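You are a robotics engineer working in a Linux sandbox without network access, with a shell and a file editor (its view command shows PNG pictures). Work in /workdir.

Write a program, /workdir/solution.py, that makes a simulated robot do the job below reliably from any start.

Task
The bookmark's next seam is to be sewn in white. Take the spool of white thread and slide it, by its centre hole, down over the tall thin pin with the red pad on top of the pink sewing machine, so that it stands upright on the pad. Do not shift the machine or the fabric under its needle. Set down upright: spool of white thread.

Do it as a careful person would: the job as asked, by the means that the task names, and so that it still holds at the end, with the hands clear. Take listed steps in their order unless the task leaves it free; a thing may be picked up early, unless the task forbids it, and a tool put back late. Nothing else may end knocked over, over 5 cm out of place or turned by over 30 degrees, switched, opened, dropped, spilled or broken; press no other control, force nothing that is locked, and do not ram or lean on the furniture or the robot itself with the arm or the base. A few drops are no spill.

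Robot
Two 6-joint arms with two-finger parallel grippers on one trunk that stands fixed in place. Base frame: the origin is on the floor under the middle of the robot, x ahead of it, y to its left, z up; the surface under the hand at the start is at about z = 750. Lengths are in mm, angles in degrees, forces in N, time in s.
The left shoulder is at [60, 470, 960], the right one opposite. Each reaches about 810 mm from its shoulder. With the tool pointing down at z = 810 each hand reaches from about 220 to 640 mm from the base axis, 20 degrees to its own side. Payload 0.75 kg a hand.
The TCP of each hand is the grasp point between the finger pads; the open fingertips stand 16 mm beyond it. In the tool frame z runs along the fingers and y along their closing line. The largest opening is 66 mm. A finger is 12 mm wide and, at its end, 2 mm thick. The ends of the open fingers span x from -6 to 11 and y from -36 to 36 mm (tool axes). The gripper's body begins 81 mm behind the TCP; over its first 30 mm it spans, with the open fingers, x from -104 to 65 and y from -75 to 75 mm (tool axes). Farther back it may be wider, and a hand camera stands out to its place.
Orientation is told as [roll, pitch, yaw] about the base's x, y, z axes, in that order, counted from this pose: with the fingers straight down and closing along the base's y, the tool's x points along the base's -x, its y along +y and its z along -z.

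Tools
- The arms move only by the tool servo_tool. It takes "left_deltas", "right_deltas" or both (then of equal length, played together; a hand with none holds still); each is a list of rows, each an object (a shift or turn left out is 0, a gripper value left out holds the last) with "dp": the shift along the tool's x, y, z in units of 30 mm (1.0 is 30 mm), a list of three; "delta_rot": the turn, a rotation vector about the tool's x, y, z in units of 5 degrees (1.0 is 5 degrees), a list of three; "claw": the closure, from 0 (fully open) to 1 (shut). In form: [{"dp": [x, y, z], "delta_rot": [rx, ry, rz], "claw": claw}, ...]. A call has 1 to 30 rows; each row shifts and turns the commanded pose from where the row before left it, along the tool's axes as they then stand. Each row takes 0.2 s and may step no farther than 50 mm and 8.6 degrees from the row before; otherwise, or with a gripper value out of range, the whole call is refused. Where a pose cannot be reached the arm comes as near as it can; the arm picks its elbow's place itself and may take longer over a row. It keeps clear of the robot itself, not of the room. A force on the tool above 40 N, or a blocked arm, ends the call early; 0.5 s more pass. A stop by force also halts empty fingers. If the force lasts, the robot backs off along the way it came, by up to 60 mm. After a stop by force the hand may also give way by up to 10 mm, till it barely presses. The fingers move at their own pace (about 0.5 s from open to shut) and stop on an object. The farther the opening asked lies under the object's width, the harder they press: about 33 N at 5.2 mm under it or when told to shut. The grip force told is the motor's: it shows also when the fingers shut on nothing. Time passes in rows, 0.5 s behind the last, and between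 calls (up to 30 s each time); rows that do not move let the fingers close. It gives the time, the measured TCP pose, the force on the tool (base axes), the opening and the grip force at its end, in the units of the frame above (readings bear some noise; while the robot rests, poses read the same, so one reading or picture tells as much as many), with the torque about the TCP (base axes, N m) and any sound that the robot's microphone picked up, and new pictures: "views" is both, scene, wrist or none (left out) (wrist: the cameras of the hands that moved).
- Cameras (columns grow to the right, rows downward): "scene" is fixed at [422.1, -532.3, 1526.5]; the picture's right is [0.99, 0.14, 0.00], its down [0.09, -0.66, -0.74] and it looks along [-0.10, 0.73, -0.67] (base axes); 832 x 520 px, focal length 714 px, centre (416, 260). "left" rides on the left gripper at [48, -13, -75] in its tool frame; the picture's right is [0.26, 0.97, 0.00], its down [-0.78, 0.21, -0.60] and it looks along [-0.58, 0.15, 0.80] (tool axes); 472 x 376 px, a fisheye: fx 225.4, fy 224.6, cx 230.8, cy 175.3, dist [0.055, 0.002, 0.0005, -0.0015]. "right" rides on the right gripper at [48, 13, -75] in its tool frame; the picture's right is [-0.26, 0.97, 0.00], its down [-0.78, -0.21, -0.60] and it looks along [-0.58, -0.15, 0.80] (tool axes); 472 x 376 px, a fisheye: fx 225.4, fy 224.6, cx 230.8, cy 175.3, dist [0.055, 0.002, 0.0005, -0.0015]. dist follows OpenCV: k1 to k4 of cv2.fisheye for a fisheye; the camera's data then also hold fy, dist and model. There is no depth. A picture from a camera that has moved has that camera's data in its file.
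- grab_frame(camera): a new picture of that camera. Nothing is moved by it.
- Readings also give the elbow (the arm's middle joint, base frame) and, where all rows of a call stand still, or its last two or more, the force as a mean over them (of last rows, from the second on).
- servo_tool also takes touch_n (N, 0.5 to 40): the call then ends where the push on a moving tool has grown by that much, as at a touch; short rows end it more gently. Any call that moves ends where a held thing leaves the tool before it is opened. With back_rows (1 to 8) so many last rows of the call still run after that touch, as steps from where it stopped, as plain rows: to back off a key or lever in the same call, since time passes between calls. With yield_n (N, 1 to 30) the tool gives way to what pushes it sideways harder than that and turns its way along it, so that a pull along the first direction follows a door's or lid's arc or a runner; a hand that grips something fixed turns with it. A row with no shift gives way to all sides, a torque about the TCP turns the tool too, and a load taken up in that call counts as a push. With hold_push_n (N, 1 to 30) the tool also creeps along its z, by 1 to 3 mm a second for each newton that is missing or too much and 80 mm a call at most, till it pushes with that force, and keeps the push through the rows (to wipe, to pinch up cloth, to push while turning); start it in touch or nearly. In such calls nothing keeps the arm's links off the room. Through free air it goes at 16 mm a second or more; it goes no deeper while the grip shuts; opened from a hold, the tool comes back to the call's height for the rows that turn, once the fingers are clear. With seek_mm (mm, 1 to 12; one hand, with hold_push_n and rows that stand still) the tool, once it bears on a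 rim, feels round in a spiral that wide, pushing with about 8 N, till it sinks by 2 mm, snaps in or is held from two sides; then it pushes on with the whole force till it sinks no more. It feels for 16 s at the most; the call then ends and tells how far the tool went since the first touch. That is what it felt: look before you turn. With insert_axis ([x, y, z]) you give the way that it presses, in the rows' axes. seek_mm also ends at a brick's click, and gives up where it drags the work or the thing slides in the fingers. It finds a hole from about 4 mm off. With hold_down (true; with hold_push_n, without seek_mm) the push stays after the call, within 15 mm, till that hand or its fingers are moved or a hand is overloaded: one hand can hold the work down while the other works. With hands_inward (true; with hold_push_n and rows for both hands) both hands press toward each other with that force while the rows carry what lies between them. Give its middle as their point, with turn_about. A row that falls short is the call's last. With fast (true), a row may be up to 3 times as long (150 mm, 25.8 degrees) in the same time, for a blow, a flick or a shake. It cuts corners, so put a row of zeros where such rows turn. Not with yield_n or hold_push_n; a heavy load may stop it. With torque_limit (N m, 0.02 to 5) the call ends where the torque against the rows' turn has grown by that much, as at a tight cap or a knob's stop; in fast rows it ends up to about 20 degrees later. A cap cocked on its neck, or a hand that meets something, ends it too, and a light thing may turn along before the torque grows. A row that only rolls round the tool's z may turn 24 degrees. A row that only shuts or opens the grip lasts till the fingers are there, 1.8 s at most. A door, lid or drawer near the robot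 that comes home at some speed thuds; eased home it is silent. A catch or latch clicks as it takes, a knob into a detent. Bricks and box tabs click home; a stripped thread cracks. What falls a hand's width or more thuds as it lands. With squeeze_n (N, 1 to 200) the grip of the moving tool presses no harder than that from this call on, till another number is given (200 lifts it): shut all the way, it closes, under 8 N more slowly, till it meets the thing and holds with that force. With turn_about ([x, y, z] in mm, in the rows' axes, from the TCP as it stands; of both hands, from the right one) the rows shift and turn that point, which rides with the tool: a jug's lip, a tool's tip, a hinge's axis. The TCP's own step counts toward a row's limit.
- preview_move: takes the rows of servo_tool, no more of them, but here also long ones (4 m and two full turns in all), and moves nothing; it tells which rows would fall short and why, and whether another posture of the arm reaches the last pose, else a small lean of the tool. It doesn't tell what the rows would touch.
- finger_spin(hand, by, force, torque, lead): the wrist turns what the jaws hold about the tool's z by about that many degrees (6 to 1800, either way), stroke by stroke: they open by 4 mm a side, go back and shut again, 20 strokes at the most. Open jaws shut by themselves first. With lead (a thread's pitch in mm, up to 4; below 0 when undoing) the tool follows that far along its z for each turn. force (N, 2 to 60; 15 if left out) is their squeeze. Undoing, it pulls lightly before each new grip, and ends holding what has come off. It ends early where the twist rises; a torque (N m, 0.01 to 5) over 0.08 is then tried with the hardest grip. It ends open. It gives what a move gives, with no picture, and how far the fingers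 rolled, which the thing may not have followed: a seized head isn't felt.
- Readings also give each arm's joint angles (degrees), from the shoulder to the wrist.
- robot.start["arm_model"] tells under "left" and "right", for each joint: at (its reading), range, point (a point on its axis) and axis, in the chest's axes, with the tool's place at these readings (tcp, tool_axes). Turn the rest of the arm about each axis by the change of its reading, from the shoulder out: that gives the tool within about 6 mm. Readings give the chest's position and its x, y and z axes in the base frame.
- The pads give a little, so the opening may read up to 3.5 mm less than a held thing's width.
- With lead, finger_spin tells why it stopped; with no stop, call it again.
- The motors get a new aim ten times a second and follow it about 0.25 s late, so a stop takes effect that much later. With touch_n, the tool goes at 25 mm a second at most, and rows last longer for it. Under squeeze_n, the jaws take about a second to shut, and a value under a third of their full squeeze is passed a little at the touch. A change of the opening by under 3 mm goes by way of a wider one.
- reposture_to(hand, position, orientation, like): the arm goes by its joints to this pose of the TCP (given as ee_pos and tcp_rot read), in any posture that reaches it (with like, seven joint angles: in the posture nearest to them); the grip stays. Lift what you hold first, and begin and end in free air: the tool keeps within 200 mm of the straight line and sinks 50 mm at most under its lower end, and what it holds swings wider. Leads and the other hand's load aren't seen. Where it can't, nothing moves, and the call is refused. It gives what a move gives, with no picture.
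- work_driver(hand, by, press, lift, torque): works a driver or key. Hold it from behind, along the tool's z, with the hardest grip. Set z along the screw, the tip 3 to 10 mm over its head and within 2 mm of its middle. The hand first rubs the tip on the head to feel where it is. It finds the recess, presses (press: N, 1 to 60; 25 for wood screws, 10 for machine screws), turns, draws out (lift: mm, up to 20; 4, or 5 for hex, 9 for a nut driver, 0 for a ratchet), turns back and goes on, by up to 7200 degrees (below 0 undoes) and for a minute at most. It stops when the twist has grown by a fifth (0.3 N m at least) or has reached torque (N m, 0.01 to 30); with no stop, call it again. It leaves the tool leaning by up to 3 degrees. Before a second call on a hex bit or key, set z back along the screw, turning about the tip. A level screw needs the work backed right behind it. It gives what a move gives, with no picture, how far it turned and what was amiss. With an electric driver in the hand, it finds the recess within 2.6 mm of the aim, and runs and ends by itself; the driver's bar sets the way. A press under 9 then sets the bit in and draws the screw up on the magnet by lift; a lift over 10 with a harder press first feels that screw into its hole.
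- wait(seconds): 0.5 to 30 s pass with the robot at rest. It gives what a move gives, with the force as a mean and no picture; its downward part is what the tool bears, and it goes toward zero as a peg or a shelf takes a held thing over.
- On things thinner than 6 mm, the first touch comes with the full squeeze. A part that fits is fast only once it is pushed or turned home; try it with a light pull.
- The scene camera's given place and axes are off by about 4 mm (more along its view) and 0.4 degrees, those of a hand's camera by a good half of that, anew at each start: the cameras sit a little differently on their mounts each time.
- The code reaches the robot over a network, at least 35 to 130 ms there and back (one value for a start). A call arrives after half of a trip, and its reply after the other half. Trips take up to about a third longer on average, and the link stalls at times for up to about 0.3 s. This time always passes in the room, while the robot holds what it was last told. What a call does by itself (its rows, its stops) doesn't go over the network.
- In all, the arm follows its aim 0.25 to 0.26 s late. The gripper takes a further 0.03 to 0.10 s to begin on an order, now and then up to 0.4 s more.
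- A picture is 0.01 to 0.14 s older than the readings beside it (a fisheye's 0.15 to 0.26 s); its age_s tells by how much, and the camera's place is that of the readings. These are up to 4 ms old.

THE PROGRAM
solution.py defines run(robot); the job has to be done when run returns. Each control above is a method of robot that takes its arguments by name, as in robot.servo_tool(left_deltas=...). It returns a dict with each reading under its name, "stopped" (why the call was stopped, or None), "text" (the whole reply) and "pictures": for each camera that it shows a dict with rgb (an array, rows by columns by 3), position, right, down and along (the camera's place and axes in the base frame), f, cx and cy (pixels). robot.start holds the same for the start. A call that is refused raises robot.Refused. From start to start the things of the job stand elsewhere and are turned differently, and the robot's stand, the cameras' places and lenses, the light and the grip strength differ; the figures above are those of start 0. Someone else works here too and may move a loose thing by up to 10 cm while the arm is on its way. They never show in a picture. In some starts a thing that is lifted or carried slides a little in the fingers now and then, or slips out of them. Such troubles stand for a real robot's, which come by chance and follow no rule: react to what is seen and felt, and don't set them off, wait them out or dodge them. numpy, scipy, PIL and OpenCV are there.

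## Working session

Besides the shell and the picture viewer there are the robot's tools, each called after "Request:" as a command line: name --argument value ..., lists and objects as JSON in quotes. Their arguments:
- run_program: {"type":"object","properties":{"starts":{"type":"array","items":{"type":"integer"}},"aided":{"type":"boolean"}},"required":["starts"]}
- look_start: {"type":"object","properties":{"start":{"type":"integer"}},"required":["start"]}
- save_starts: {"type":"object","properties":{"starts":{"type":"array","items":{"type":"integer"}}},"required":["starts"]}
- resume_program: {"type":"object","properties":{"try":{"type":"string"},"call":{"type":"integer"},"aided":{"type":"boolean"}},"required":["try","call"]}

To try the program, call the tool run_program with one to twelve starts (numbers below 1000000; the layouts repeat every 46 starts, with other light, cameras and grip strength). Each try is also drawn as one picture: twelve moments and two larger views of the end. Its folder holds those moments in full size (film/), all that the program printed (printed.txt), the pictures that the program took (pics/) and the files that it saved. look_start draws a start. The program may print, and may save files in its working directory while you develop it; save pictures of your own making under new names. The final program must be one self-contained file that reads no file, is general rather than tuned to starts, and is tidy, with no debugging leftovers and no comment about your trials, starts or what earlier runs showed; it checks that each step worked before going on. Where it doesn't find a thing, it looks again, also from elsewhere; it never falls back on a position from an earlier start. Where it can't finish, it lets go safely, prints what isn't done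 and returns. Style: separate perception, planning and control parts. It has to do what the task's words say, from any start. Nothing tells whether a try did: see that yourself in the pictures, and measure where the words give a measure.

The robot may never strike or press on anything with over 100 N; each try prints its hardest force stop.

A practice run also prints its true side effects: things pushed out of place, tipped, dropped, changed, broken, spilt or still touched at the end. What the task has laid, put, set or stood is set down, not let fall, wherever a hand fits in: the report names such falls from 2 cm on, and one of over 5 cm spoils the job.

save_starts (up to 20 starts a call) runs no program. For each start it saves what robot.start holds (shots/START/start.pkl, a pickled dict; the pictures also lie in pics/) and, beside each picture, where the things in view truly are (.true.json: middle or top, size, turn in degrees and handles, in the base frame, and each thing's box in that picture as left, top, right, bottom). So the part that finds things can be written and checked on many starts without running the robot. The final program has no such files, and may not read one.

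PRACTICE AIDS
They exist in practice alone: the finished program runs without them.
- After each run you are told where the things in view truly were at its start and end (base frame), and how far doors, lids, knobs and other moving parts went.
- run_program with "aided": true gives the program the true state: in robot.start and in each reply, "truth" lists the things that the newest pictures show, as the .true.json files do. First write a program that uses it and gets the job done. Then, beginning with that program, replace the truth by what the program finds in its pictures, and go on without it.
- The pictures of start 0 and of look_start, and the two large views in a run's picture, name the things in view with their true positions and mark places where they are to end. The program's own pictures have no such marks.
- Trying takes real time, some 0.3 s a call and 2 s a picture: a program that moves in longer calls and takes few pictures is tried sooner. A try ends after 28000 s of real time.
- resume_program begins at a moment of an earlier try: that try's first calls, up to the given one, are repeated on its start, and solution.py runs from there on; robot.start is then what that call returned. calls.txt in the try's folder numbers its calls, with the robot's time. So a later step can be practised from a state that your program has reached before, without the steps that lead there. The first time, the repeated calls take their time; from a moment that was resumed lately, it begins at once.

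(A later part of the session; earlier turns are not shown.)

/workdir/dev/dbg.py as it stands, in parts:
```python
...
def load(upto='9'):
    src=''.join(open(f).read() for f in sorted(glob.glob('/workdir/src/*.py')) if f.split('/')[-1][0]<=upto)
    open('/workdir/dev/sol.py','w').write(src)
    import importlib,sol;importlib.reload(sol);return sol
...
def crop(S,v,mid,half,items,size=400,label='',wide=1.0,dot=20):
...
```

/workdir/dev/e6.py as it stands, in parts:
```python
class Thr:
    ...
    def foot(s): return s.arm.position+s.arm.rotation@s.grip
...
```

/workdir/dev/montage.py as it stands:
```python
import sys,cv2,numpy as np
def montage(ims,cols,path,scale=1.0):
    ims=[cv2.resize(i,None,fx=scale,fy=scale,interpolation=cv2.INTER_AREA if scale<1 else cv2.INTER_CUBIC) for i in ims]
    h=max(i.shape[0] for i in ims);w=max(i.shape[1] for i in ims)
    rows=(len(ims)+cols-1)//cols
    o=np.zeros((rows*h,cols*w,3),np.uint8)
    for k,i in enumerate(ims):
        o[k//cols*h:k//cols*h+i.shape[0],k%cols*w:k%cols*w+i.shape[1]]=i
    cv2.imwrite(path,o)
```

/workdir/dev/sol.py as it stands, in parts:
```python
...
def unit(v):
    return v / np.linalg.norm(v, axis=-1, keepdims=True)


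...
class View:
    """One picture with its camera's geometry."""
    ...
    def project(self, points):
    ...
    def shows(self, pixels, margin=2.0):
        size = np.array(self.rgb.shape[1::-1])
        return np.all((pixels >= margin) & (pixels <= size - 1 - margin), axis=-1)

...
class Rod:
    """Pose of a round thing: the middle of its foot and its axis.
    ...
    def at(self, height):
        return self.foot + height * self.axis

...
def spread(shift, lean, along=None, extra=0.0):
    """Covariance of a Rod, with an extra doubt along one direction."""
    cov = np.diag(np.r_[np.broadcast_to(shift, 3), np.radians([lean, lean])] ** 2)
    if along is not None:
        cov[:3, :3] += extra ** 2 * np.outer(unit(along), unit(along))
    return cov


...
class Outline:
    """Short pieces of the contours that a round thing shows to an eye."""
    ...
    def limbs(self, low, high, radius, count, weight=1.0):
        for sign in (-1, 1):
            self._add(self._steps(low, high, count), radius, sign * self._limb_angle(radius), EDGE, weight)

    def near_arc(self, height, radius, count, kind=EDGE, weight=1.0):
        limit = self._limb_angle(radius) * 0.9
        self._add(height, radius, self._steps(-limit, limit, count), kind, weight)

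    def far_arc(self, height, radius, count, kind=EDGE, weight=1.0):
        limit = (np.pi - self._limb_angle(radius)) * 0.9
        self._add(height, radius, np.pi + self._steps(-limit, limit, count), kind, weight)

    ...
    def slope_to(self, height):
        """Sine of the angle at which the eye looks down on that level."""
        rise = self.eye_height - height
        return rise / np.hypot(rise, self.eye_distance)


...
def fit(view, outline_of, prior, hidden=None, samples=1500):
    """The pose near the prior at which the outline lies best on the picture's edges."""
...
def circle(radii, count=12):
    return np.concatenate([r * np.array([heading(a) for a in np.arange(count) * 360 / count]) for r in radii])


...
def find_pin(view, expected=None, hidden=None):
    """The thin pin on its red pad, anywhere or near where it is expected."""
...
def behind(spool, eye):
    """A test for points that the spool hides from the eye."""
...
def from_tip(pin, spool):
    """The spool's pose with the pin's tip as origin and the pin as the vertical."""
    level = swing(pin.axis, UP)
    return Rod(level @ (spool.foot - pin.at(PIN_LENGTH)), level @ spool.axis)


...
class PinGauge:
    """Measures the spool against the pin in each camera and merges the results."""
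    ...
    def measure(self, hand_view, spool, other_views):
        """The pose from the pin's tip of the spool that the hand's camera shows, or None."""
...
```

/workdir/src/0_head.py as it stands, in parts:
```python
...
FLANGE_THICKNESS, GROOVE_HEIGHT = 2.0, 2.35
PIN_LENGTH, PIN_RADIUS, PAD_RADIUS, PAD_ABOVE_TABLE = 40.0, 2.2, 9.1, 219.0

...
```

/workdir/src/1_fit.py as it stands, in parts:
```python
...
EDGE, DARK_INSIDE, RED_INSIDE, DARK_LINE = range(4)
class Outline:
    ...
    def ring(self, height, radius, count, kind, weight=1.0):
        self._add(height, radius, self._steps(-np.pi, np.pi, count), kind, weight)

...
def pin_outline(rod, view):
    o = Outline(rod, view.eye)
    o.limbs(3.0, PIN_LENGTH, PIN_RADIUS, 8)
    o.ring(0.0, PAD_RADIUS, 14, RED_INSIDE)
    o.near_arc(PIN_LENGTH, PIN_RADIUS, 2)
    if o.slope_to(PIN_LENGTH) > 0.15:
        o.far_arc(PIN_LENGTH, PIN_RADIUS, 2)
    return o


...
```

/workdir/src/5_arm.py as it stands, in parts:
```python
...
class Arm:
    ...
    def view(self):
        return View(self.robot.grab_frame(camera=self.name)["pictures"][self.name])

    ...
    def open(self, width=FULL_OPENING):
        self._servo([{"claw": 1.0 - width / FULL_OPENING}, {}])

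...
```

```bash
cd /workdir && cat > dev/show.sh <<'EOF'
#!/bin/bash
# compact log view
grep -v -e ' arm ' -e ' near ' -e ' search ' -e ' look ' -e ' grasp ' /workdir/runs/$1/out.txt | sed -e 's/ sd\[[^]]*\]//' -e 's/  */ /g' -e 's/\[ /[/g' -e 's/|[0-9]*\]/]/' | cut -c1-${2:-130}
EOF
chmod +x dev/show.sh; dev/show.sh 011_start42 | sed -n 1,150p
```

```text
[0] room [490. -319.8 969.31] lean[-0.03 -0.06] pin.q=0.69 heading=44.87
MACHINE ([490.0, -308.0, 879.0], -135.0, 0)
[3] room [490.11 -319.66 969.35] lean[-0.02 -0.04] pin.q=0.70 heading=44.89
[4] on pad [489.26 -319.15 968.12] lean[3.87 1.03] spool.q=0.38 miss=1.65 red=0.39
[21] held [262.77 -155.35 789.47] lean[1.62 1.61] spool.q=0.62 grip=[22.33 2.21 14.77] lean=51.95 TRUE ([272.0, -157.0, 814.0], 1)
[25] held [445.73 -335.81 1027.34] lean[0.41 1.48] spool.q=0.62 grip=[22.81 2.36 13.89] lean=52.23 TRUE ([446.0, -341.0, 1047.0], 
[28] held [444.84 -336.43 1024.89] lean[0.26 1.45] spool.q=0.60 grip=[25.38 2.16 14.62] lean=52.07 TRUE ([445.0, -342.0, 1045.0], 
[30] hand [-38.07 -14.32 19.97] lean[3.39 4.11] pin.q=0.68 spool.q=0.60
[30] watch [-38.68 -16.95 26.75] lean[6.31 6.17] pin.q=0.46 spool.q=0.38 chi=6.48
[30] scene [-38.97 -17.78 22.15] lean[4.22 3.96] pin.q=0.70 spool.q=0.45 chi=11.51
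[30] fused [-37.48 -14.6 24.21] lean[5.91 4.46] TRUE ([445.0, -342.0, 1044.0], 3)
[32] held [472.48 -325.6 1030.46] lean[-12.96 -5.8 ] spool.q=0.56 grip=[22.84 2.1 13.95] lean=52.64 TRUE ([469.0, -335.0, 1049.0],
[34] hand [-10.92 -6.81 23.64] lean[-9.67 -3.54] pin.q=0.63 spool.q=0.56
[34] watch [-10.14 -4.49 30. ] lean[-10.18 -4.02] pin.q=0.59 spool.q=0.48 chi=53.22
[34] scene [-20.64 -21.41 10.69] lean[-9.09 -3.41] pin.q=0.71 spool.q=0.52 chi=17.90
[34] fused [-7.38 -5.37 20.86] lean[-8.77 -2.82] TRUE ([469.0, -335.0, 1048.0], 14)
[36] held [478.75 -318.87 1027.6 ] lean[-12.18 -5.79] spool.q=0.58 grip=[22.89 2.03 13.63] lean=52.69 TRUE ([475.0, -327.0, 1046.0
[38] hand [-5.44 0.83 20.4 ] lean[-8.77 -3.95] pin.q=0.54 spool.q=0.58
[38] watch [-2.5 3.96 19.76] lean[-10.02 -4.5 ] pin.q=0.49 spool.q=0.35 chi=2.38
[38] scene [-13.67 -12.82 8.84] lean[-9.38 -4.16] pin.q=0.71 spool.q=0.58 chi=14.00
[38] fused [-1.5 1.94 18.59] lean[-9.23 -3.64] TRUE ([475.0, -327.0, 1046.0], 13)
[38] lean error e=[-1.31 -0.92] wanted=[-7.92 -2.73]
[39] steer off=[-1.1 2.12 17.78] push=2.23
[40] steer off=[-0.03 1.14 15.57] push=2.44
[41] steer off=[-0.13 -0. 12.94] push=3.66
[42] steer off=[-0.24 -0.09 9.71] push=3.87
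[43] steer off=[0.45 -0.11 6.79] push=3.09
[44] held [480.71 -320.88 1015.62] lean[-10.2 -5.24] spool.q=0.56 grip=[23.05 2.06 13.72] lean=52.80 TRUE ([478.0, -329.0, 1034.0]
[46] hand [-3.54 -1.02 9.48] lean[-6.23 -2.97] pin.q=0.52 spool.q=0.56
[46] watch [2.25 -6.42 11.07] lean[-7.03 -5.69] pin.q=0.51 spool.q=0.39 chi=13.08
[46] scene [-9.25 -11.83 3.08] lean[-8.45 -3.31] pin.q=0.70 spool.q=0.44 chi=5.45
[46] fused [-0.9 -0.58 10.21] lean[-8.03 -3.46] TRUE ([478.0, -329.0, 1034.0], 11)
[46] lean error e=[-1.7 -1.23] wanted=[-6.33 -2.23]
[47] steer off=[-0.45 -0.58 9.41] push=2.75
[48] steer off=[0.05 -0.28 8.91] push=3.42
[49] steer off=[0.64 0.35 8.51] push=3.09
[50] steer off=[0.82 -0.05 5.89] push=1.75
[51] steer off=[0.79 -0.08 4.28] push=1.41
[52] steer off=[0.33 -0.34 3.18] push=3.08
[53] steer off=[0.2 -0.34 -0.03] push=1.74
[54] steer off=[0.51 -0.07 -1.43] push=1.41
[55] steer off=[0.01 -0.43 -2.13] push=3.07
[56] steer off=[-0.2 0.09 -2.95] push=3.74
[57] steer off=[-0.15 0.16 -3.45] push=4.40
[58] steer off=[0.17 0.52 -6.86] push=2.07
[59] held [481.82 -319.72 998.56] lean[-8.13 -4.58] spool.q=0.55 grip=[23.01 2.1 13.77] lean=52.51 TRUE ([480.0, -327.0, 1017.0], 
[61] hand [0.66 -0.52 -10.93] lean[-4.74 -4.22] pin.q=0.63 spool.q=0.55
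[61] watch [0.25 3.13 -10.51] lean[-7.43 -2.39] pin.q=0.55 spool.q=0.20 chi=2.33
[61] scene [-11.01 -14.66 -20.85] lean[-6.67 -2.46] pin.q=0.75 spool.q=0.59 chi=8.74
[61] fused [0.41 -0.38 -11.7 ] lean[-7.19 -4.09] TRUE ([480.0, -327.0, 1017.0], 9)
[61] lower way=[0. 0. 0.] push=2.07
[62] lower way=[-0.05 -0.01 0.5 ] push=2.73
[63] lower way=[0.77 0.18 2.91] push=3.40
[64] lower way=[0.45 0.35 3.52] push=3.06
[65] lower way=[0.25 0.25 4.02] push=3.73
[66] lower way=[-0.25 -0.03 4.22] push=4.40
[67] lower way=[-0.77 0.41 5.42] push=4.06
[69] held [482.67 -320.37 992.58] lean[-7.39 -3.87] spool.q=0.54 grip=[22.87 1.8 13.71] lean=52.54 TRUE ([480.0, -327.0, 1012.0], 
[69] down off=[1.26 -1.03 -17.67] push=5.72
[72] held [481.67 -320.06 1028.73] lean[-6.69 -3.4 ] spool.q=0.56 grip=[22.84 1.92 13.45] lean=52.95 TRUE ([480.0, -328.0, 1048.0]
[74] hand [-3.46 -0.2 20.99] lean[-3.45 -2.23] pin.q=0.55 spool.q=0.56
[74] watch [-1.19 3.61 20.87] lean[-0.13 -0.67] pin.q=0.47 spool.q=0.31 chi=5.12
[74] scene [-8.93 -11.45 12.02] lean[-4.65 -1.7 ] pin.q=0.69 spool.q=0.58 chi=8.57
[74] fused [1.01 1.15 19.94] lean[-3.22 -1.26] TRUE ([480.0, -328.0, 1048.0], 7)
[74] lean error e=[4.77 1.5 ] wanted=[-7.99 -2.75]
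[76] held [478.75 -322.51 1029.3 ] lean[-11.5 -4.27] spool.q=0.57 grip=[23. 2.16 13.41] lean=53.14 TRUE ([475.0, -330.0, 1048.0], 
[78] hand [-2.16 -1.94 23.43] lean[-7.98 -2.96] pin.q=0.54 spool.q=0.57
[78] watch [-2.39 -0.22 23.25] lean[-8.94 -3.94] pin.q=0.51 spool.q=0.31 chi=0.46
[78] scene [-19.6 -24.1 6.29] lean[-9.18 -2.27] pin.q=0.67 spool.q=0.52 chi=43.92
[78] fused [-1.58 -1.82 23.24] lean[-8.95 -3.22] TRUE ([475.0, -330.0, 1048.0], 12)
[78] lean error e=[-0.29 -0.16] wanted=[-8.66 -3.06]
[79] steer off=[-1.32 -0.94 24.97] push=-0.50
[80] steer off=[-0.27 -0.51 25.8 ] push=1.72
[81] steer off=[-0.16 -0.3 22.88] push=1.94
[82] steer off=[0.04 -0.15 20.26] push=2.15
[83] steer off=[0.45 -0.08 17.34] push=1.37
[84] steer off=[-0.25 -0.18 13.3 ] push=1.58
[85] steer off=[-0.05 -0.14 10.58] push=1.79
[86] steer off=[0.4 0.07 8.18] push=1.00
[87] steer off=[-0.58 -0.21 4.05] push=2.21
[88] held [479.59 -320.65 1010. ] lean[-8.97 -3.62] spool.q=0.55 grip=[23.13 2.45 13.4 ] lean=53.29 TRUE ([477.0, -328.0, 1029.0],
[90] hand [-2.14 0.8 1.12] lean[-5.98 -0.82] pin.q=0.62 spool.q=0.55
[90] watch [-1. 1.18 0.47] lean[-8.95 -1.01] pin.q=0.43 spool.q=0.27 chi=1.91
[90] scene [-16.19 -19.07 -11.49] lean[-7.62 -0.65] pin.q=0.72 spool.q=0.61 chi=2.93
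[90] fused [-0.78 1.01 0.5 ] lean[-8.21 -1.41] TRUE ([477.0, -328.0, 1029.0], 9)
[90] lean error e=[-3.41 0.23] wanted=[-4.81 -1.64]
[91] steer off=[-0.73 1.31 0. ] push=1.21
[92] steer off=[-0.63 1.31 0. ] push=1.21
[93] steer off=[-0.41 0.77 -0. ] push=1.21
[94] steer off=[-0.35 0.54 -0.71] push=1.89
[95] steer off=[-0.04 0.52 -1.01] push=2.56
[96] steer off=[0.58 0.42 -2.6 ] push=1.23
[97] steer off=[0.94 0.3 -3.4 ] push=1.90
[98] steer off=[0.29 -0.22 -4.41] push=3.57
MACHINE ([490.0, -309.0, 880.0], -135.0, 0)
[99] steer off=[-0.28 -0.29 -6.21] push=4.24
[100] held [480.4 -322.17 1003.31] lean[-8.26 -3.29] spool.q=0.55 grip=[23. 2.13 13.58] lean=52.98 TRUE ([478.0, -329.0, 1022.0], 
[102] hand [-0. 0.62 -6.27] lean[-4.65 -0.1 ] pin.q=0.64 spool.q=0.55
[102] watch [-1.98 3.1 -0.16] lean[-7.27 0.15] pin.q=0.47 spool.q=0.42 chi=62.46
[102] scene [-7.53 -10.48 -13.01] lean[-6.78 -0.72] pin.q=0.75 spool.q=0.57 chi=1.38
[102] fused [1.11 0.83 -6.15] lean[-6.2 -0.44] TRUE ([478.0, -329.0, 1022.0], 9)
[102] lower way=[0. 0. 0.] push=4.24
[103] lower way=[-0.38 -0.21 2.31] push=2.91
MACHINE ([489.0, -309.0, 880.0], -135.0, 1)
[104] lower way=[0.12 0.51 4.62] push=2.58
[105] lower way=[-0.14 0.65 5.82] push=3.25
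MACHINE ([489.0, -309.0, 880.0], -135.0, 0)
[106] lower way=[-0.44 0.34 7.62] push=1.93
MACHINE ([489.0, -309.0, 880.0], -135.0, 1)
[107] lower way=[-0.01 0.2 9.13] push=3.14
[108] lower way=[-0.2 0.5 11.13] push=2.81
[109] lower way=[0.2 0.31 11.93] push=3.48
[110] lower way=[0.07 0.48 13.24] push=4.16
MACHINE ([489.0, -309.0, 880.0], -136.0, 1)
[112] held [480.87 -322.95 989.49] lean[-6.88 -2.33] spool.q=0.51 grip=[23.11 1.89 13.56] lean=52.62 TRUE ([479.0, -329.0, 1009.0]
[112] down off=[1.58 0.05 -19.97] push=4.83
MACHINE ([489.0, -309.0, 880.0], -136.0, 0)
MACHINE ([490.0, -309.0, 879.0], -136.0, 0)
[115] held [481.05 -322.18 1027.62] lean[-6.65 -2.36] spool.q=0.57 grip=[22.94 1.97 13.58] lean=52.82 TRUE ([479.0, -329.0, 1047.0
[117] hand [-3. -0.98 19.39] lean[-3.3 -1.11] pin.q=0.50 spool.q=0.57
[117] watch [-0.66 0.62 18.1 ] lean[-2.75 -0.91] pin.q=0.49 spool.q=0.33 chi=1.55
[117] scene [-13.78 -18.48 7.82] lean[-5.12 -0.72] pin.q=0.63 spool.q=0.60 chi=4.23
[117] fused [0.2 -0.17 18.36] lean[-4.18 -0.89] TRUE ([479.0, -329.0, 1047.0], 7)
[117] lean error e=[3.57 1.72] wanted=[-7.76 -2.62]
[119] held [479.67 -321.78 1030.02] lean[-10.42 -3.34] spool.q=0.59 grip=[23.11 2.03 13.19] lean=53.12 TRUE ([477.0, -328.0, 1049.
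[121] hand [-6.47 -0.25 22.56] lean[-7.35 -1.7 ] pin.q=0.60 spool.q=0.59
[121] watch [-0.57 1.68 23.59] lean[-9.25 -2.84] pin.q=0.49 spool.q=0.34 chi=8.57
[121] scene [-16.73 -19.64 8.48] lean[-10.25 -1.63] pin.q=0.63 spool.q=0.59 chi=16.79
[121] fused [-0.22 1.41 21.66] lean[-9.58 -1.67] TRUE ([476.0, -328.0, 1049.0], 11)
[121] lean error e=[-1.18 1.21] wanted=[-8.4 -2.89]
[122] steer off=[-0.3 1.3 21.58] push=-0.50
[123] steer off=[0.15 0.88 21.18] push=1.72
[124] steer off=[2.33 0.17 20.79] push=0.94
[125] steer off=[2.77 0.16 17.98] push=1.14
[126] steer off=[2.21 -0.65 15.26] push=2.35
[127] steer off=[1.8 -0.73 11.04] push=2.55
[128] steer off=[1.96 -0.66 8.63] push=2.77
[129] steer off=[1.69 -0.45 5.92] push=2.98
[130] held [481.92 -323.58 1013.69] lean[-8.9 -2.69] spool.q=0.56 grip=[23.47 1.99 13.77] lean=53.19 TRUE ([479.0, -330.0, 1033.0]
[132] hand [-1.68 -1.21 6.5 ] lean[-6.19 -0.28] pin.q=0.58 spool.q=0.56
[132] watch [-0.27 -0.2 11.57] lean[-7.5 1.15] pin.q=0.52 spool.q=0.37 chi=29.01
[132] scene [-2.84 -4.67 6.29] lean[-6.62 -0.98] pin.q=0.67 spool.q=0.42 chi=8.01
[132] fused [0.13 -0.9 9.54] lean[-6.12 -0.39] TRUE ([479.0, -330.0, 1033.0], 9)
[132] lean error e=[0.09 1.66] wanted=[-6.2 -2.04]
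[133] steer off=[0.23 -1.11 8.44] push=2.64
[134] steer off=[1.43 -0.99 6.84] push=1.31
[135] steer off=[1.93 -0.49 5.84] push=0.98
[136] steer off=[2.37 0.51 5.74] push=0.64
[137] steer off=[2.82 0.62 5.64] push=2.30
[138] steer off=[2.93 0.7 5.54] push=2.95
```

```bash
cd /workdir && cat > dev/q1.py <<'EOF'
from dbg import *
S=load('4')
ims=[]
for run,idx in (('011_start42',(0,3)),('011_start0',(0,2)),('011_start5',(0,2))):
    L=[e for e in pickle.load(open(f'/workdir/runs/{run}/log.pkl','rb'))['log'] if e['tag'].strip()=='hand']
    for i in idx:
        e=L[i];v=S.View(e['pic']);pin=S.Rod(*e['pin'])
        ims.append(crop(S,v,v.project(pin.at(16)),62,[(S.pin_outline,pin)],size=460,label=f'{run} {i}',dot=14))
montage(ims,3,'/workdir/view/q1.png')
EOF
cd dev && python q1.py; python - <<'EOF'
import pickle
r=pickle.load(open('/workdir/runs/011_start42/log.pkl','rb'))['rec']
print([t for t in r[40][2].get('truth') or r[44][2]['truth'] if 'spool' in t['name']])
EOF
```

```text
[{'name': 'spool of white thread', 'centre': [477.0, -328.0, 1043.0], 'size': [26.0, 26.0, 42.0], 'yaw': -50.0, 'tilt': 13, 'foot_top_z': [1019.0, 1067.0]}, {'name': 'spool pin', 'top': [482.0, -327.0, 969.0], 'size': [27.0, 27.0], 'yaw': -135.0}]
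```

View /workdir/view/q1.png

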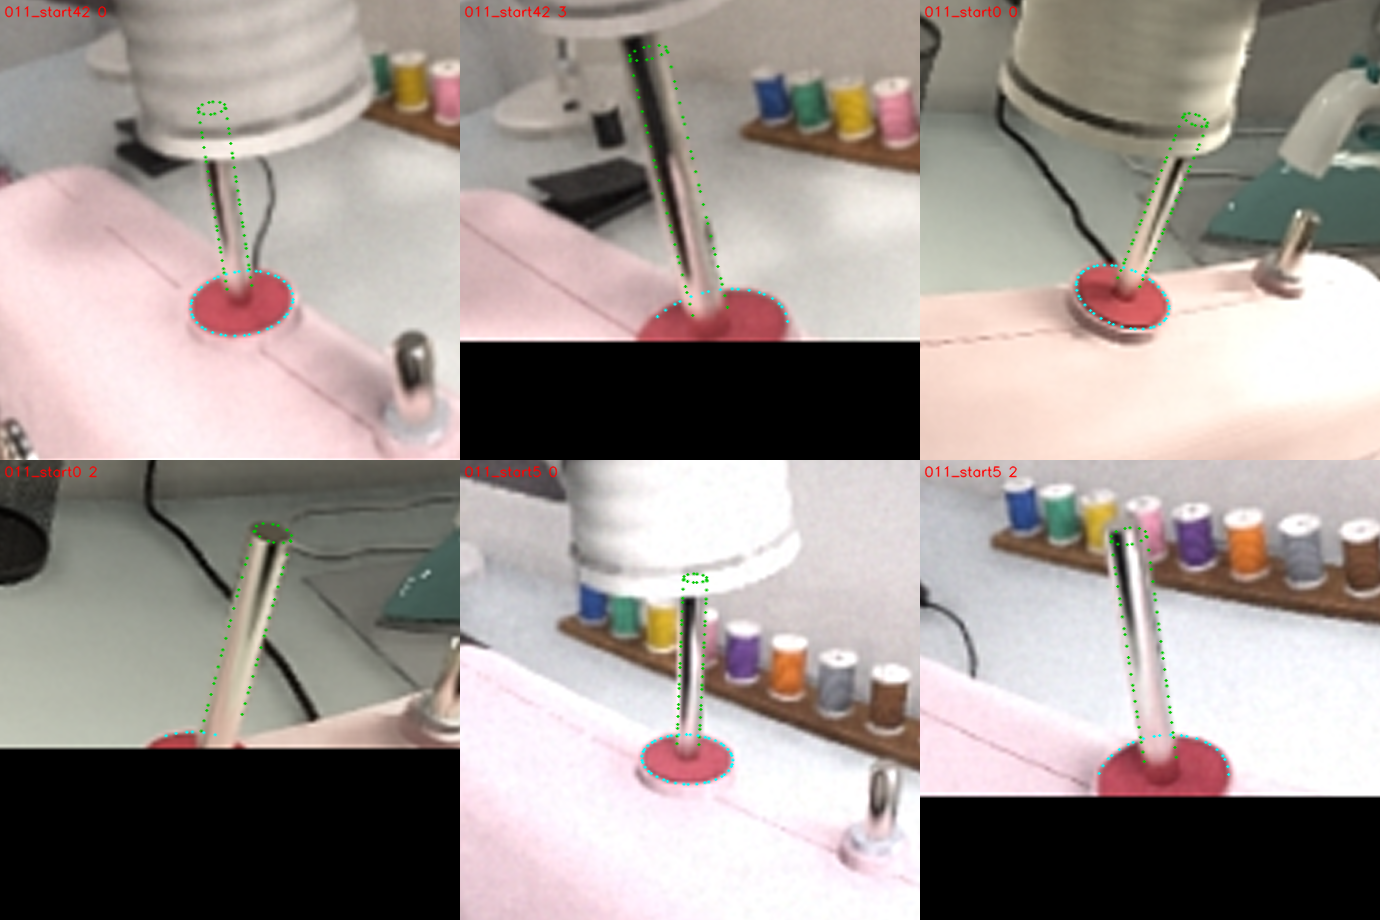

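```bash
cd /workdir && cat > dev/q2.py <<'EOF'
from dbg import *
S=load('4')
def outline(t,R):
    def f(rod, view):
        o = S.Outline(rod, view.eye)
        o.limbs(3.0, S.PIN_LENGTH, S.PIN_RADIUS, 8)
        o.far_arc(0.0, R, 7, S.RED_INSIDE); o.near_arc(-t, R, 7, S.RED_INSIDE)
        o.near_arc(S.PIN_LENGTH, S.PIN_RADIUS, 2)
        if o.slope_to(S.PIN_LENGTH) > 0.15: o.far_arc(S.PIN_LENGTH, S.PIN_RADIUS, 2)
        return o
    return f
for run in sorted(glob.glob('/workdir/runs/009*')+glob.glob('/workdir/runs/01[1-9]*')):
    L=pickle.load(open(run+'/log.pkl','rb'))['log'];n=0
    for i,e in enumerate(L):
        if e['tag'].strip()!='hand' or L[i+1]['rod'] is None: continue
        v=S.View(e['pic']);pin=S.Rod(*e['pin']);sp=S.Rod(*e['spool'])
        if not v.shows(v.project(pin.foot+S.circle([10]))).all(): continue
        n+=1
        if n>2: break
        d=S.unit((pin.foot-v.eye)[:2]);w=S.Rod(*L[i+1]['rod']);f=S.Rod(*L[i+3]['rod'])
        tipvis=not S.behind(sp,v.eye)(pin.at(40)[None])[0]
        out=[]
        for t,R in ((0,9.1),(0.5,9.1),(1,9.1),(1,9.0)):
            p=S.fit(v,outline(t,R),S.Rod(pin.foot,cov=S.spread(2.5,5.0,pin.foot-v.eye,6)),S.behind(sp,v.eye),600)
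            o=S.from_tip(p,sp);out.append(np.r_[np.degrees((o.axis-w.axis)[:2]@d),(o.foot-f.foot)[:2]@d,(o.foot-f.foot)[2]].round(1))
        print(run[-11:],f.foot.round(),int(tipvis),'watch',np.degrees(w.axis[:2]).round(1),'true',e['truth'][1],'read',np.degrees(sp.axis[:2]).round(1),*out)
EOF
cd dev && python q2.py
```

```text
009_start13 [-33.  30.  35.] 1 watch [0.2 1.1] true 1 read [0.2 0.8] [ 2.7 -2.5  1.2] [ 2.1 -5.1  2. ] [ 0.5 -8.3  1.4] [-0.4 -6.9 -1.6]
009_start13 [-2.  2. 15.] 1 watch [2.  0.1] true 1 read [0.7 0.4] [ 3.   0.3 -0.4] [ 2.  -1.9  0.6] [ 1.4 -3.6  1.6] [ 1.9 -2.6  1.1]
009_start17 [-29.  31.  15.] 0 watch [3.4 4.7] true 5 read [3.  0.5] [ 3.  -0.3  0.7] [ 1.8 -2.7  0.4] [ 0.5 -5.1 -0.2] [ 0.7 -4.  -0.6]
009_start17 [-0. -0.  4.] 0 watch [ 2.7 -0.5] true 2 read [ 1.5 -4.8] [ 3.3  0.4 -1.4] [ 2.  -1.1 -1.2] [ 0.9 -2.8 -0.7] [ 1.1 -1.9 -1.4]
/009_start3 [-36.  35.  34.] 1 watch [2. 2.] true 1 read [-0.3 -1.8] [ 3.3 -1.9  5. ] [-0.6 -4.9 -0.6] [-1.4 -7.7 -0.4] [-0.9 -6.4 -0.4]
/009_start3 [-4.  0. 14.] 1 watch [3.1 2.9] true 1 read [-0.1 -2.5] [ 2.6 -0.4  1. ] [ 0.2 -2.3  0.1] [-0.6 -4.   0.8] [-0.1 -3.1  0.4]
/009_start9 [-32.  34.  30.] 0 watch [ 0.1 -0.2] true 1 read [-0.5 -0.8] [ 4.9 -1.4  5.4] [ 3.1 -3.8  3.6] [ 1.6 -6.7  2.8] [ 2.  -5.5  2.7]
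/009_start9 [-1.  0.  3.] 0 watch [2.2 0.6] true 1 read [-0.1 -0.6] [ 0.9  0.2 -1.4] [-0.3 -1.4 -1. ] [-1.6 -3.1 -0.6] [-1.1 -2.4 -0.9]
/011_start0 [-28.  41.  17.] 0 watch [3.5 4.9] true 4 read [-0.   0.1] [1.8 0.3 3.9] [ 0.2 -2.3  3.1] [-1.3 -4.7  2.1] [-1.  -3.5  1.6]
/011_start0 [ 1.  0. -9.] 0 watch [-2.5  1.3] true 3 read [-5.9 -0.8] [1.1 0.9 0.8] [-0.1 -0.6  1.2] [-1.5 -2.2  1.6] [-1.5 -1.3  0.9]
011_start35 [-35.  29.   9.] 0 watch [-6.5  5.7] true 1 read [0.9 0.9] [10.8 -0.9  1.9] [ 9.3 -3.1  1. ] [ 7.9 -5.4  0.2] [ 8.  -4.2 -0.5]
011_start35 [ 0. -1. -9.] 0 watch [-2.9  1. ] true 5 read [-4.1  4.4] [-0.8 -0.7  0.4] [-2.  -2.3  0.9] [-3.3 -3.9  1.2] [-3.3 -3.   0.6]
011_start42 [-37. -15.  24.] 0 watch [6.3 6.2] true 3 read [0.3 1.4] [-3.6 -0.4 -4.6] [-5.  -2.6 -5.3] [-6.3 -4.9 -5.8] [-6.1 -3.8 -6.4]
011_start42 [  0.  -0. -12.] 0 watch [-7.4 -2.4] true 9 read [-8.1 -4.6] [1.8 1.  0.1] [ 0.4 -0.5  0.4] [-0.9 -2.3  0.7] [-0.8 -1.4  0.3]
/011_start5 [-47. -29.  26.] 1 watch [-6.6  5.8] true 9 read [-0.3 -0.3] [ 5.7 -3.4  8.5] [ 1.1 -4.2  0. ] [ 4.  -9.9  9.3] [ 4.5 -8.7  9.5]
/011_start5 [ 1. -0.  3.] 0 watch [-3.3 -3.2] true 4 read [ 4.8 -8.9] [ 4.5 -0.8 -0.2] [ 3.2 -2.5  0.2] [ 1.9 -4.4  0.5] [ 2.  -3.5 -0.1]
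```

```bash
cd /workdir && for s in 0 5 35; do echo == $s; dev/show.sh 011_start$s 110 | grep -v -e ' hand ' -e ' watch ' -e ' scene ' -e held | awk '/fused/{f=1} f' | sed -e 's/steer off=//' -e 's/lower way=/L/' -e 's/push=/p/' | tr '\n' ' ' | cut -c1-3300; echo; done
```

```text
== 0
[34] fused [-28.26 40.73 16.93] lean[2.82 3.48] TRUE ([494.0, 49.0, 1048.0], 4) [38] fused [-6.14 -2.85 17.47] lean[-3.64 3.97] TRUE ([514.0, 8.0, 1047.0], 6) [42] fused [-0.02 -1.26 19.95] lean[-4.35 3.88] TRUE ([520.0, 10.0, 1049.0], 6) [42] lean error e=[-0.19 -0.42] wanted=[-4.16 4.3 ] [43] [1.27 -1.06 20.66] p0.10 [44] [0.58 0.59 14.04] p-1.73 [45] [1.31 0.38 14.14] p0.45 [46] [0.87 0.37 10.23] p-0.38 [47] [1.22 0.68 9.13] p0.80 [48] [0.33 0.55 4.23] p-0.03 [51] fused [0.42 0.65 4.31] lean[-2.31 3.01] TRUE ([521.0, 11.0, 1034.0], 4) [51] lean error e=[0.44 0.18] wanted=[-2.75 2.83] [52] [-0.46 0.25 2.01] p-0.89 [53] [-0.34 0.1 0.91] p-0.76 [54] [-0.34 -0.2 -0.29] p-0.63 [55] [-0.01 -0.63 -0.79] p-0.50 [56] [0.19 -0.31 -1.69] p-0.36 [57] [0.19 -0.31 -1.79] p0.77 [58] [0.57 0.11 -4.09] p-0.10 [59] [0.42 0.32 -4.89] p1.03 [60] [0.81 0.96 -9.68] p-1.84 [63] fused [1.06 0.35 -9.44] lean[-1.68 1.8 ] TRUE ([522.0, 10.0, 1020.0], 3) [63] L[0. 0. 0.] p-1.84 [64] L[0.45 0.57 1.2 ] p-0.66 [65] L[0.32 0.18 1.8 ] p1.51 [66] L[0.71 0.52 5.6 ] p0.69 [67] L[0.6 0.22 9.09] p-0.13 [68] L[0.28 0.7 9.89] p1.05 [69] L[0.65 0.67 13.79] p0.22 [70] L[1.46 -0.72 19.66] p-1.60 [71] L[1.06 -0.41 22.46] p-2.42 [72] L[0.8 -0.44 24.05] p-1.24 [73] L[0.37 -0. 24.96] p-1.06 MACHINE ([515.0, 29.0, 879.0], -90.0, 0) [74] L[-0.39 0.46 25.96] p-0.88 [75] L[-0.94 0.07 30.25] p-1.71 [76] L[-1.01 0.04 30.45] p-0.54 [77] L[-0.89 0.06 30.45] p1.64 [78] L[-0.96 0.08 30.45] p3.81 [80] down off=[1.8 0.27 -39.74] p4.94 MACHINE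 ([514.0, 29.0, 879.0], -90.0, 0) [84] on pad [521.23 1.71 966.87] lean[-2.77 -2.66] spool.q=0.70 miss=1.51 red=0.04 real 123s cpu 17s 

== 5
[35] fused [-47.32 -29.44 25.51] lean[-6.2 5.86] TRUE ([475.0, -23.0, 1050.0], 9) [39] fused [4.74 -8.79 13.5 ] lean[-7.23 -4.28] TRUE ([524.0, -2.0, 1042.0], 8) [43] fused [0.33 -1.19 20.09] lean[-4.97 -4.22] TRUE ([520.0, 5.0, 1047.0], 6) [43] lean error e=[-0.74 -0.06] wanted=[-4.24 -4.16] [44] [0.65 -0.42 17.99] p-0.96 [45] [-0.13 0.9 16.79] p0.19 [46] [0.16 0.41 13.05] p-1.65 [47] [-0.3 0.27 9.1 ] p-3.50 [48] [-0.24 0.83 7.71] p-3.35 [49] [-0.32 1.04 4.99] p-3.20 [50] [-0.25 1.02 4.79] p-3.20 [51] [0.36 0.1 4.39] p-3.20 [54] fused [0.7 -0.35 3.49] lean[-2.99 -2.82] TRUE ([521.0, 7.0, 1031.0], 4) [54] lean error e=[-0.28 -0.15] wanted=[-2.72 -2.67] [55] [0.98 -0.49 2.49] p-2.50 [56] [0.98 -0.49 2.09] p-2.50 [57] [0.03 -1.22 0.96] p-2.50 [58] [0.03 -1.2 0.97] p-2.50 [59] [-0.48 -0.68 0.97] p-2.50 [60] [-0.26 0.19 0.76] p-2.38 [61] [0.21 0.77 1.58] p-1.26 [62] [-0.21 0.74 -0.23] p-1.14 [63] [-0.21 0.84 -0.33] p-1.02 [64] [-0.06 1.02 -0.61] p0.09 [65] [-0.01 1.02 -0.81] p0.09 [66] [-0.78 0.31 -2.33] p-0.91 [67] [-0.81 0.29 -2.53] p0.21 [68] [-0.58 0.81 -3.13] p1.33 [69] [-0.38 0.57 -5.44] p0.45 [70] [0.1 0.66 -8.26] p-1.43 [73] fused [0.28 1.39 -8.26] lean[-5.6 -4.24] TRUE ([520.0, 8.0, 1020.0], 7) [73] L[0. 0. 0.] p-1.43 MACHINE ([514.0, 28.0, 879.0], -90.0, 0) [74] L[0.56 0.17 2.61] p-1.28 [75] L[0.33 -0.05 2.71] p0.87 MACHINE ([515.0, 28.0, 879.0], -90.0, 0) [76] L[-0.39 -0.05 5.51] p0.02 MACHINE ([514.0, 28.0, 880.0], -90.0, 1) [77] L[0.84 1.14 10.16] p0.17 MACHINE ([514.0, 28.0, 880.0], -91.0, 1) [78] L[0.75 1.04 11.36] p1.32 MACHINE ([515.0, 28.0, 880.0], -91.0, 0) [79] L[0.03 0.26 13.86] p0.47 MACHINE ([515.0, 28.0, 879.0],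 -91.0, 0) [80] L[-0.53 -0.08 14.46] p1.62 [81] L[-0.64 -0.66 17.76] p-0.23 [82] L[-0.67 1.01 22.5 ] p-1.08 [83] L[-0.79 0.33 23.5 ] p0.07 [84] L[-0.42 0.01 25.6 ] p1.21 [85] L[-0.52 0.08 29.51] p-0.64 [86] L[-0.49 0.1 30.11] p1.51 [87] L[-0.26 0.12 30.01] p2.66 [88] L[-0.24 0.17 30.12] p3.77 [90] down off=[1.12 0.76 -38.15] p4.89 [94] on pad [526.39 5.92 969.21] lean[5.68 -5.61] spool.q=0.62 miss=2.72 red=0.03 real 143s cpu 16s 

== 35
[82] fused [-35.35 28.61 9.32] lean[-5.7 4.49] TRUE ([489.0, 38.0, 1037.0], 1) [86] fused [-0.06 4.05 14.53] lean[2.82 -0.21] TRUE ([522.0, 15.0, 1044.0], 2) [86] lean error e=[6.6 -3.93] wanted=[-3.78 3.72] [90] fused [-4.9 0.54 17.52] lean[-3.4 2.53] TRUE ([515.0, 13.0, 1045.0], 6) [90] lean error e=[0.65 -1.6 ] wanted=[-4.05 4.13] [91] [-4.14 -0.22 17.47] p-1.50 [92] [-3.82 -0.51 16.27] p-0.28 [93] [-1.04 0.11 15.69] p-0.07 [94] [-0.32 -0.44 12.88] p-0.86 [95] [-0.43 -0.22 11.37] p0.35 [96] [-0.03 -0.12 10.37] p1.55 [97] [0.03 -0.02 6.64] p0.76 [100] fused [0.07 -0.29 5.79] lean[-3.78 3.13] TRUE ([520.0, 12.0, 1034.0], 6) [100] lean error e=[-0.79 0.11] wanted=[-2.99 3.02] [101] [0.32 -0.17 4.49] p0.91 [102] [0.54 0.32 3.48] p1.05 [103] [0.84 0.32 2.18] p1.20 [104] [0.05 0.85 -0.25] p1.35 [105] [-0.29 -0.01 -1.85] p1.50 [106] [-0.15 -0.15 -3.46] p0.65 [107] [-0.05 -0.15 -3.76] p1.79 [108] [0.17 -0.29 -9.18] p-2.06 [111] fused [0.05 -0.57 -9.5 ] lean[-2.81 1.95] TRUE ([521.0, 11.0, 1019.0], 5) [111] L[0. 0. 0.] p-2.06 [112] L[-0.19 0.35 1.51] p-1.85 [113] L[-0.16 0.31 1.81] p0.35 [114] L[0.35 -0.08 5.54] p-0.45 [115] L[-0.2 -0.06 5.63] p1.76 [116] L[-0.03 -0.03 6.83] p2.96 [117] L[0.23 0.33 11.85] p1.11 [118] L[0.5 0.34 14.97] p0.31 [119] L[0.28 0.32 15.37] p1.52 [120] L[0.13 0.43 18.47] p0.72 [121] L[0.03 0.39 23.19] p-1.07 [122] L[0.46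 0.12 25.51] p-0.87 [123] L[-0.45 0.25 26. ] p0.34 [124] L[0.38 -0.16 29.21] p0.54 [125] L[-0.61 0.29 29.41] p1.75 [126] L[-0.89 0.51 29.51] p2.95 [127] L[-0.84 0.49 29.41] p4.09 [129] down off=[0.7 -0.6 -38.8] p5.24 [133] on pad [518.47 8.52 973.04] lean[-0.97 0.93] spool.q=0.58 miss=2.44 red=0.03 real 188s cpu 27s 
```

```bash
cd /workdir && grep ' arm left' runs/011_start42/out.txt | sed -n 2,3p | cut -c1-150; python - <<'EOF'
p='src/0_head.py';s=open(p).read()
s=s.replace("PIN_LENGTH, PIN_RADIUS, PAD_RADIUS, PAD_ABOVE_TABLE = 40.0, 2.2, 9.1, 219.0","PIN_LENGTH, PIN_RADIUS = 40.0, 2.2\nPAD_RADIUS, PAD_THICKNESS, PAD_ABOVE_TABLE = 8.85, 0.8, 219.0")
open(p,'w').write(s)
p='src/1_fit.py';s=open(p).read()
s=s.replace("    o.ring(0.0, PAD_RADIUS, 14, RED_INSIDE)\n","    o.far_arc(0.0, PAD_RADIUS, 7, RED_INSIDE)\n    o.near_arc(-PAD_THICKNESS, PAD_RADIUS, 7, RED_INSIDE)\n")
open(p,'w').write(s)
EOF
cat > dev/w9.py <<'EOF'
# replay the gauge on logged pictures; compare with truth
from dbg import *
from multiprocessing import Pool
S=load('4');S.note=lambda *a,**k:None
def one(a):
    run,par=a
    for k,v in par.items(): setattr(S,k,v)
    D=pickle.load(open(run+'/log.pkl','rb'));L=D['log'];out=[]
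    st=D['rec'][0][2];sp0=S.find_pin(S.View(st['pictures']['scene']))
    pad=np.array([t for t in st['truth'] if t['name']=='spool pin'][0]['top'])
    g=S.PinGauge(sp0.foot,sp0);n=0
    for i,e in enumerate(L):
        if e['tag'].strip()!='hand' or L[i+2]['pic'] is None: continue
        n+=1
        if n>6: break
        o=g.measure(S.View(e['pic']),S.Rod(*e['spool']),{'watch':S.View(L[i+1]['pic']),'scene':S.View(L[i+2]['pic'])})
        if o is None: out.append([np.nan]*5);continue
        c,t=e['truth'];d=S.unit((pad-e['pic']['position'])[:2]);err=o.at(21)-(np.array(c)-pad-[0,0,40])
        out.append([err[:2]@d,np.cross(d,err[:2]),err[2],np.degrees(np.linalg.norm(o.axis[:2]))-t,np.degrees(o.axis[:2]@d)])
    return np.array(out)
if __name__=='__main__':
    runs=sorted(sum((glob.glob(f'/workdir/runs/{p}*') for p in sys.argv[1].split(',')),[]))
    for par in eval(sys.argv[2]):
        with Pool(2) as P: R=P.map(one,[(r,par) for r in runs])
        print(par)
        for r,x in zip(runs,R):
            if len(x): print('  ',r[-11:],'rad',x[:,0].round(1),'z',x[:,2].round(1),'lean',x[:,3].round(1),x[:,4].round())
        A=np.concatenate([x[1:] for x in R if len(x)]);print('  mean',np.nanmean(A,0),'sd',np.nanstd(A,0))
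EOF
cd dev && time python -W ignore w9.py 009,011 "[dict(PAD_RADIUS=9.1,PAD_THICKNESS=0),dict(PAD_RADIUS=8.85,PAD_THICKNESS=0.8)]"
```

```text
[26|46] arm left p[ 415.5 -186.9 1054.1] q[-61.5  50.7  31.9  -0.3  33.5  -0. ] err[ 0.08 -0.39  2.36  0.1  -0.07 -0.  ] F[-13.7, 25.6, -5.0] w65.9 
[27|46] arm left p[ 415.5 -187.2 1055.1] q[-61.6  50.8  31.8  -0.2  33.4  -0. ] err[-0.02 -0.29  2.26  0.2  -0.17 -0.  ] F[-13.6, 25.3, -4.1] w65.9 
{'PAD_RADIUS': 9.1, 'PAD_THICKNESS': 0}
   009_start13 rad [3.  1.6 1.5 1.4 0.7 1. ] z [4.6 2.7 2.3 2.3 0.9 2.5] lean [-0.7  0.4  1.2  1.9  0.7  1.8] [0. 1. 2. 4. 3. 3.]
   009_start17 rad [-0.5 -0.7  0.4  0.7 -0.4  0.2] z [1.2 1.5 2.3 1.9 1.8 0.6] lean [-0.5  1.2  0.6  0.9  0.2  1.5] [1. 0. 3. 4. 3. 2.]
   /009_start3 rad [ 0.   1.1  1.7 -0.1  1.6  1.7] z [8.5 4.  3.  2.8 3.8 2.8] lean [-0.1  2.   3.6  2.1  3.9  0.4] [1. 3. 4. 4. 6. 1.]
   /009_start9 rad [2.2 1.7 1.6 1.7 1.3 1. ] z [2.6 1.3 1.9 2.3 0.9 1.6] lean [-0.6 -0.4  0.6  1.4  0.7  0.8] [ 0. -0.  1.  2.  2.  2.]
   /011_start0 rad [-1.4  0.1  0.2  0.  -0.2] z [-1.2  0.3  0.8  0.2  0.5] lean [ 0.4 -0.6 -0.2 -0.2 -0.6] [-0. -5. -6. -4. -2.]
   011_start35 rad [-4.2  1.6  1.8  1.4  0.7] z [-1.6  0.5  2.4  1.7  1.5] lean [ 6.   0.9 -1.9 -1.2 -1.8] [-7.  2. -4. -5. -3.]
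   011_start42 rad [3.7 0.9 1.2 0.8 0.3 1.2] z [2.5 2.4 1.8 2.2 2.1 1.6] lean [ 0.7 -1.6 -2.9 -1.5 -1.7 -2.3] [  2. -12. -10.  -9.  -7.  -4.]
   /011_start5 rad [14.2  0.6  5.3  1.8  0.8] z [13.9  7.   7.6  7.   3. ] lean [ 2.8 -0.8  2.1  0.2 -2.8] [10. -7.  8.  4. -4.]
  mean [ 1.03  0.21  2.33  0.23 -0.48] sd [0.98 0.68 1.7  1.61 4.76]
{'PAD_RADIUS': 8.85, 'PAD_THICKNESS': 0.8}
   009_start13 rad [2.9 1.5 1.4 1.3 0.4 1. ] z [4.7 1.4 2.1 2.1 0.8 2.4] lean [-0.8 -0.1  0.7  1.3  1.4  1.4] [0. 1. 2. 3. 3. 2.]
   009_start17 rad [-0.6 -0.4  0.5  0.8 -0.5  0.4] z [1.  2.  0.4 1.5 0.3 0.5] lean [-0.6  1.2  1.   1.   0.8  1.5] [1. 1. 3. 4. 4. 2.]
   /009_start3 rad [0.5 0.9 0.4 0.1 0.2 0.4] z [2.6 1.3 1.6 1.4 1.6 1.5] lean [-0.4  0.9  1.6  1.4  1.9  0.3] [-0.  1.  2.  3.  4.  0.]
   /009_start9 rad [1.6 1.3 0.6 1.5 0.9 0.3] z [2.  1.  0.9 1.5 0.6 1.1] lean [-0.9 -0.1  0.6  1.1  0.4  0.2] [-0. -1.  1.  2.  2.  1.]
   /011_start0 rad [-1.4  0.3  0.4  0.2 -0.2] z [-0.4  0.7  1.3  0.3  0.2] lean [ 0.2 -0.8 -0.3 -0.3 -0.9] [-0. -5. -6. -4. -2.]
   011_start35 rad [-4.8  1.6  1.5  1.4  0.6] z [-0.5  0.5  1.5  1.4  1. ] lean [ 6.7  0.9 -1.5 -1.2 -1.6] [-8.  2. -4. -5. -3.]
   011_start42 rad [3.1 0.6 1.  0.7 0.3 1.2] z [2.1 2.2 1.3 1.7 1.2 1.4] lean [ 0.3 -1.2 -2.7 -1.4 -1.2 -2.2] [  2. -13. -10.  -9.  -7.  -5.]
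   /011_start5 rad [-2.8 -1.3  1.7  1.5  1.6] z [4.2 1.2 2.  2.5 0.6] lean [4.5 1.2 0.6 0.  0.4] [-10.  -9.  -7.  -4.  -7.]
  mean [ 0.71  0.17  1.27  0.17 -1.54] sd [0.68 0.64 0.6  1.16 4.59]
real	0m51.030s
user	1m33.290s
sys	0m2.970s
```

```bash
cd /workdir/dev && time python -W ignore w9.py 009,011 "[dict(PAD_RADIUS=8.7,PAD_THICKNESS=1.1),dict(PAD_RADIUS=8.9,PAD_THICKNESS=1.1),dict(PAD_RADIUS=9.0,PAD_THICKNESS=0.9),dict(PAD_RADIUS=8.9,PAD_THICKNESS=1.4)]" | grep -e PAD -e mean -e 42
```

```text
{'PAD_RADIUS': 8.7, 'PAD_THICKNESS': 1.1}
   011_start42 rad [3.1 0.7 1.2 0.8 0.4 1.4] z [2.  2.2 1.3 1.5 1.3 1.3] lean [ 0.2 -1.4 -2.7 -1.6 -1.6 -2.3] [  2. -13. -10.  -9.  -7.  -4.]
  mean [ 0.87  0.17  1.15  0.16 -1.41] sd [0.61 0.57 0.61 1.22 4.59]
{'PAD_RADIUS': 8.9, 'PAD_THICKNESS': 1.1}
   011_start42 rad [2.9 0.5 1.  0.7 0.3 1.3] z [2.  2.4 1.4 1.7 1.6 1.6] lean [ 0.6 -1.2 -2.5 -1.5 -1.2 -2.2] [  2. -13. -10.  -9.  -8.  -5.]
  mean [ 0.83  0.22  1.33  0.15 -1.55] sd [0.65 0.62 0.65 1.13 4.59]
{'PAD_RADIUS': 9.0, 'PAD_THICKNESS': 0.9}
   011_start42 rad [2.8 0.5 1.  0.7 0.2 1.2] z [2.  2.3 1.4 2.2 1.9 1.5] lean [ 0.5 -1.2 -2.5 -1.5 -1.2 -2.2] [  2. -13. -10.  -9.  -8.  -5.]
  mean [ 0.65  0.22  1.84  0.24 -1.47] sd [0.9  0.74 1.09 1.21 4.71]
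{'PAD_RADIUS': 8.9, 'PAD_THICKNESS': 1.4}
   011_start42 rad [2.5 0.4 1.  0.7 0.3 1.3] z [2.  2.4 1.5 2.2 1.6 1.5] lean [-0.2 -1.2 -2.5 -1.6 -1.3 -2.2] [  1. -13. -10.  -9.  -8.  -5.]
  mean [ 0.65  0.13  1.59  0.18 -1.67] sd [0.74 0.74 0.77 1.16 4.65]
real	1m32.973s
user	2m51.612s
sys	0m5.221s
```

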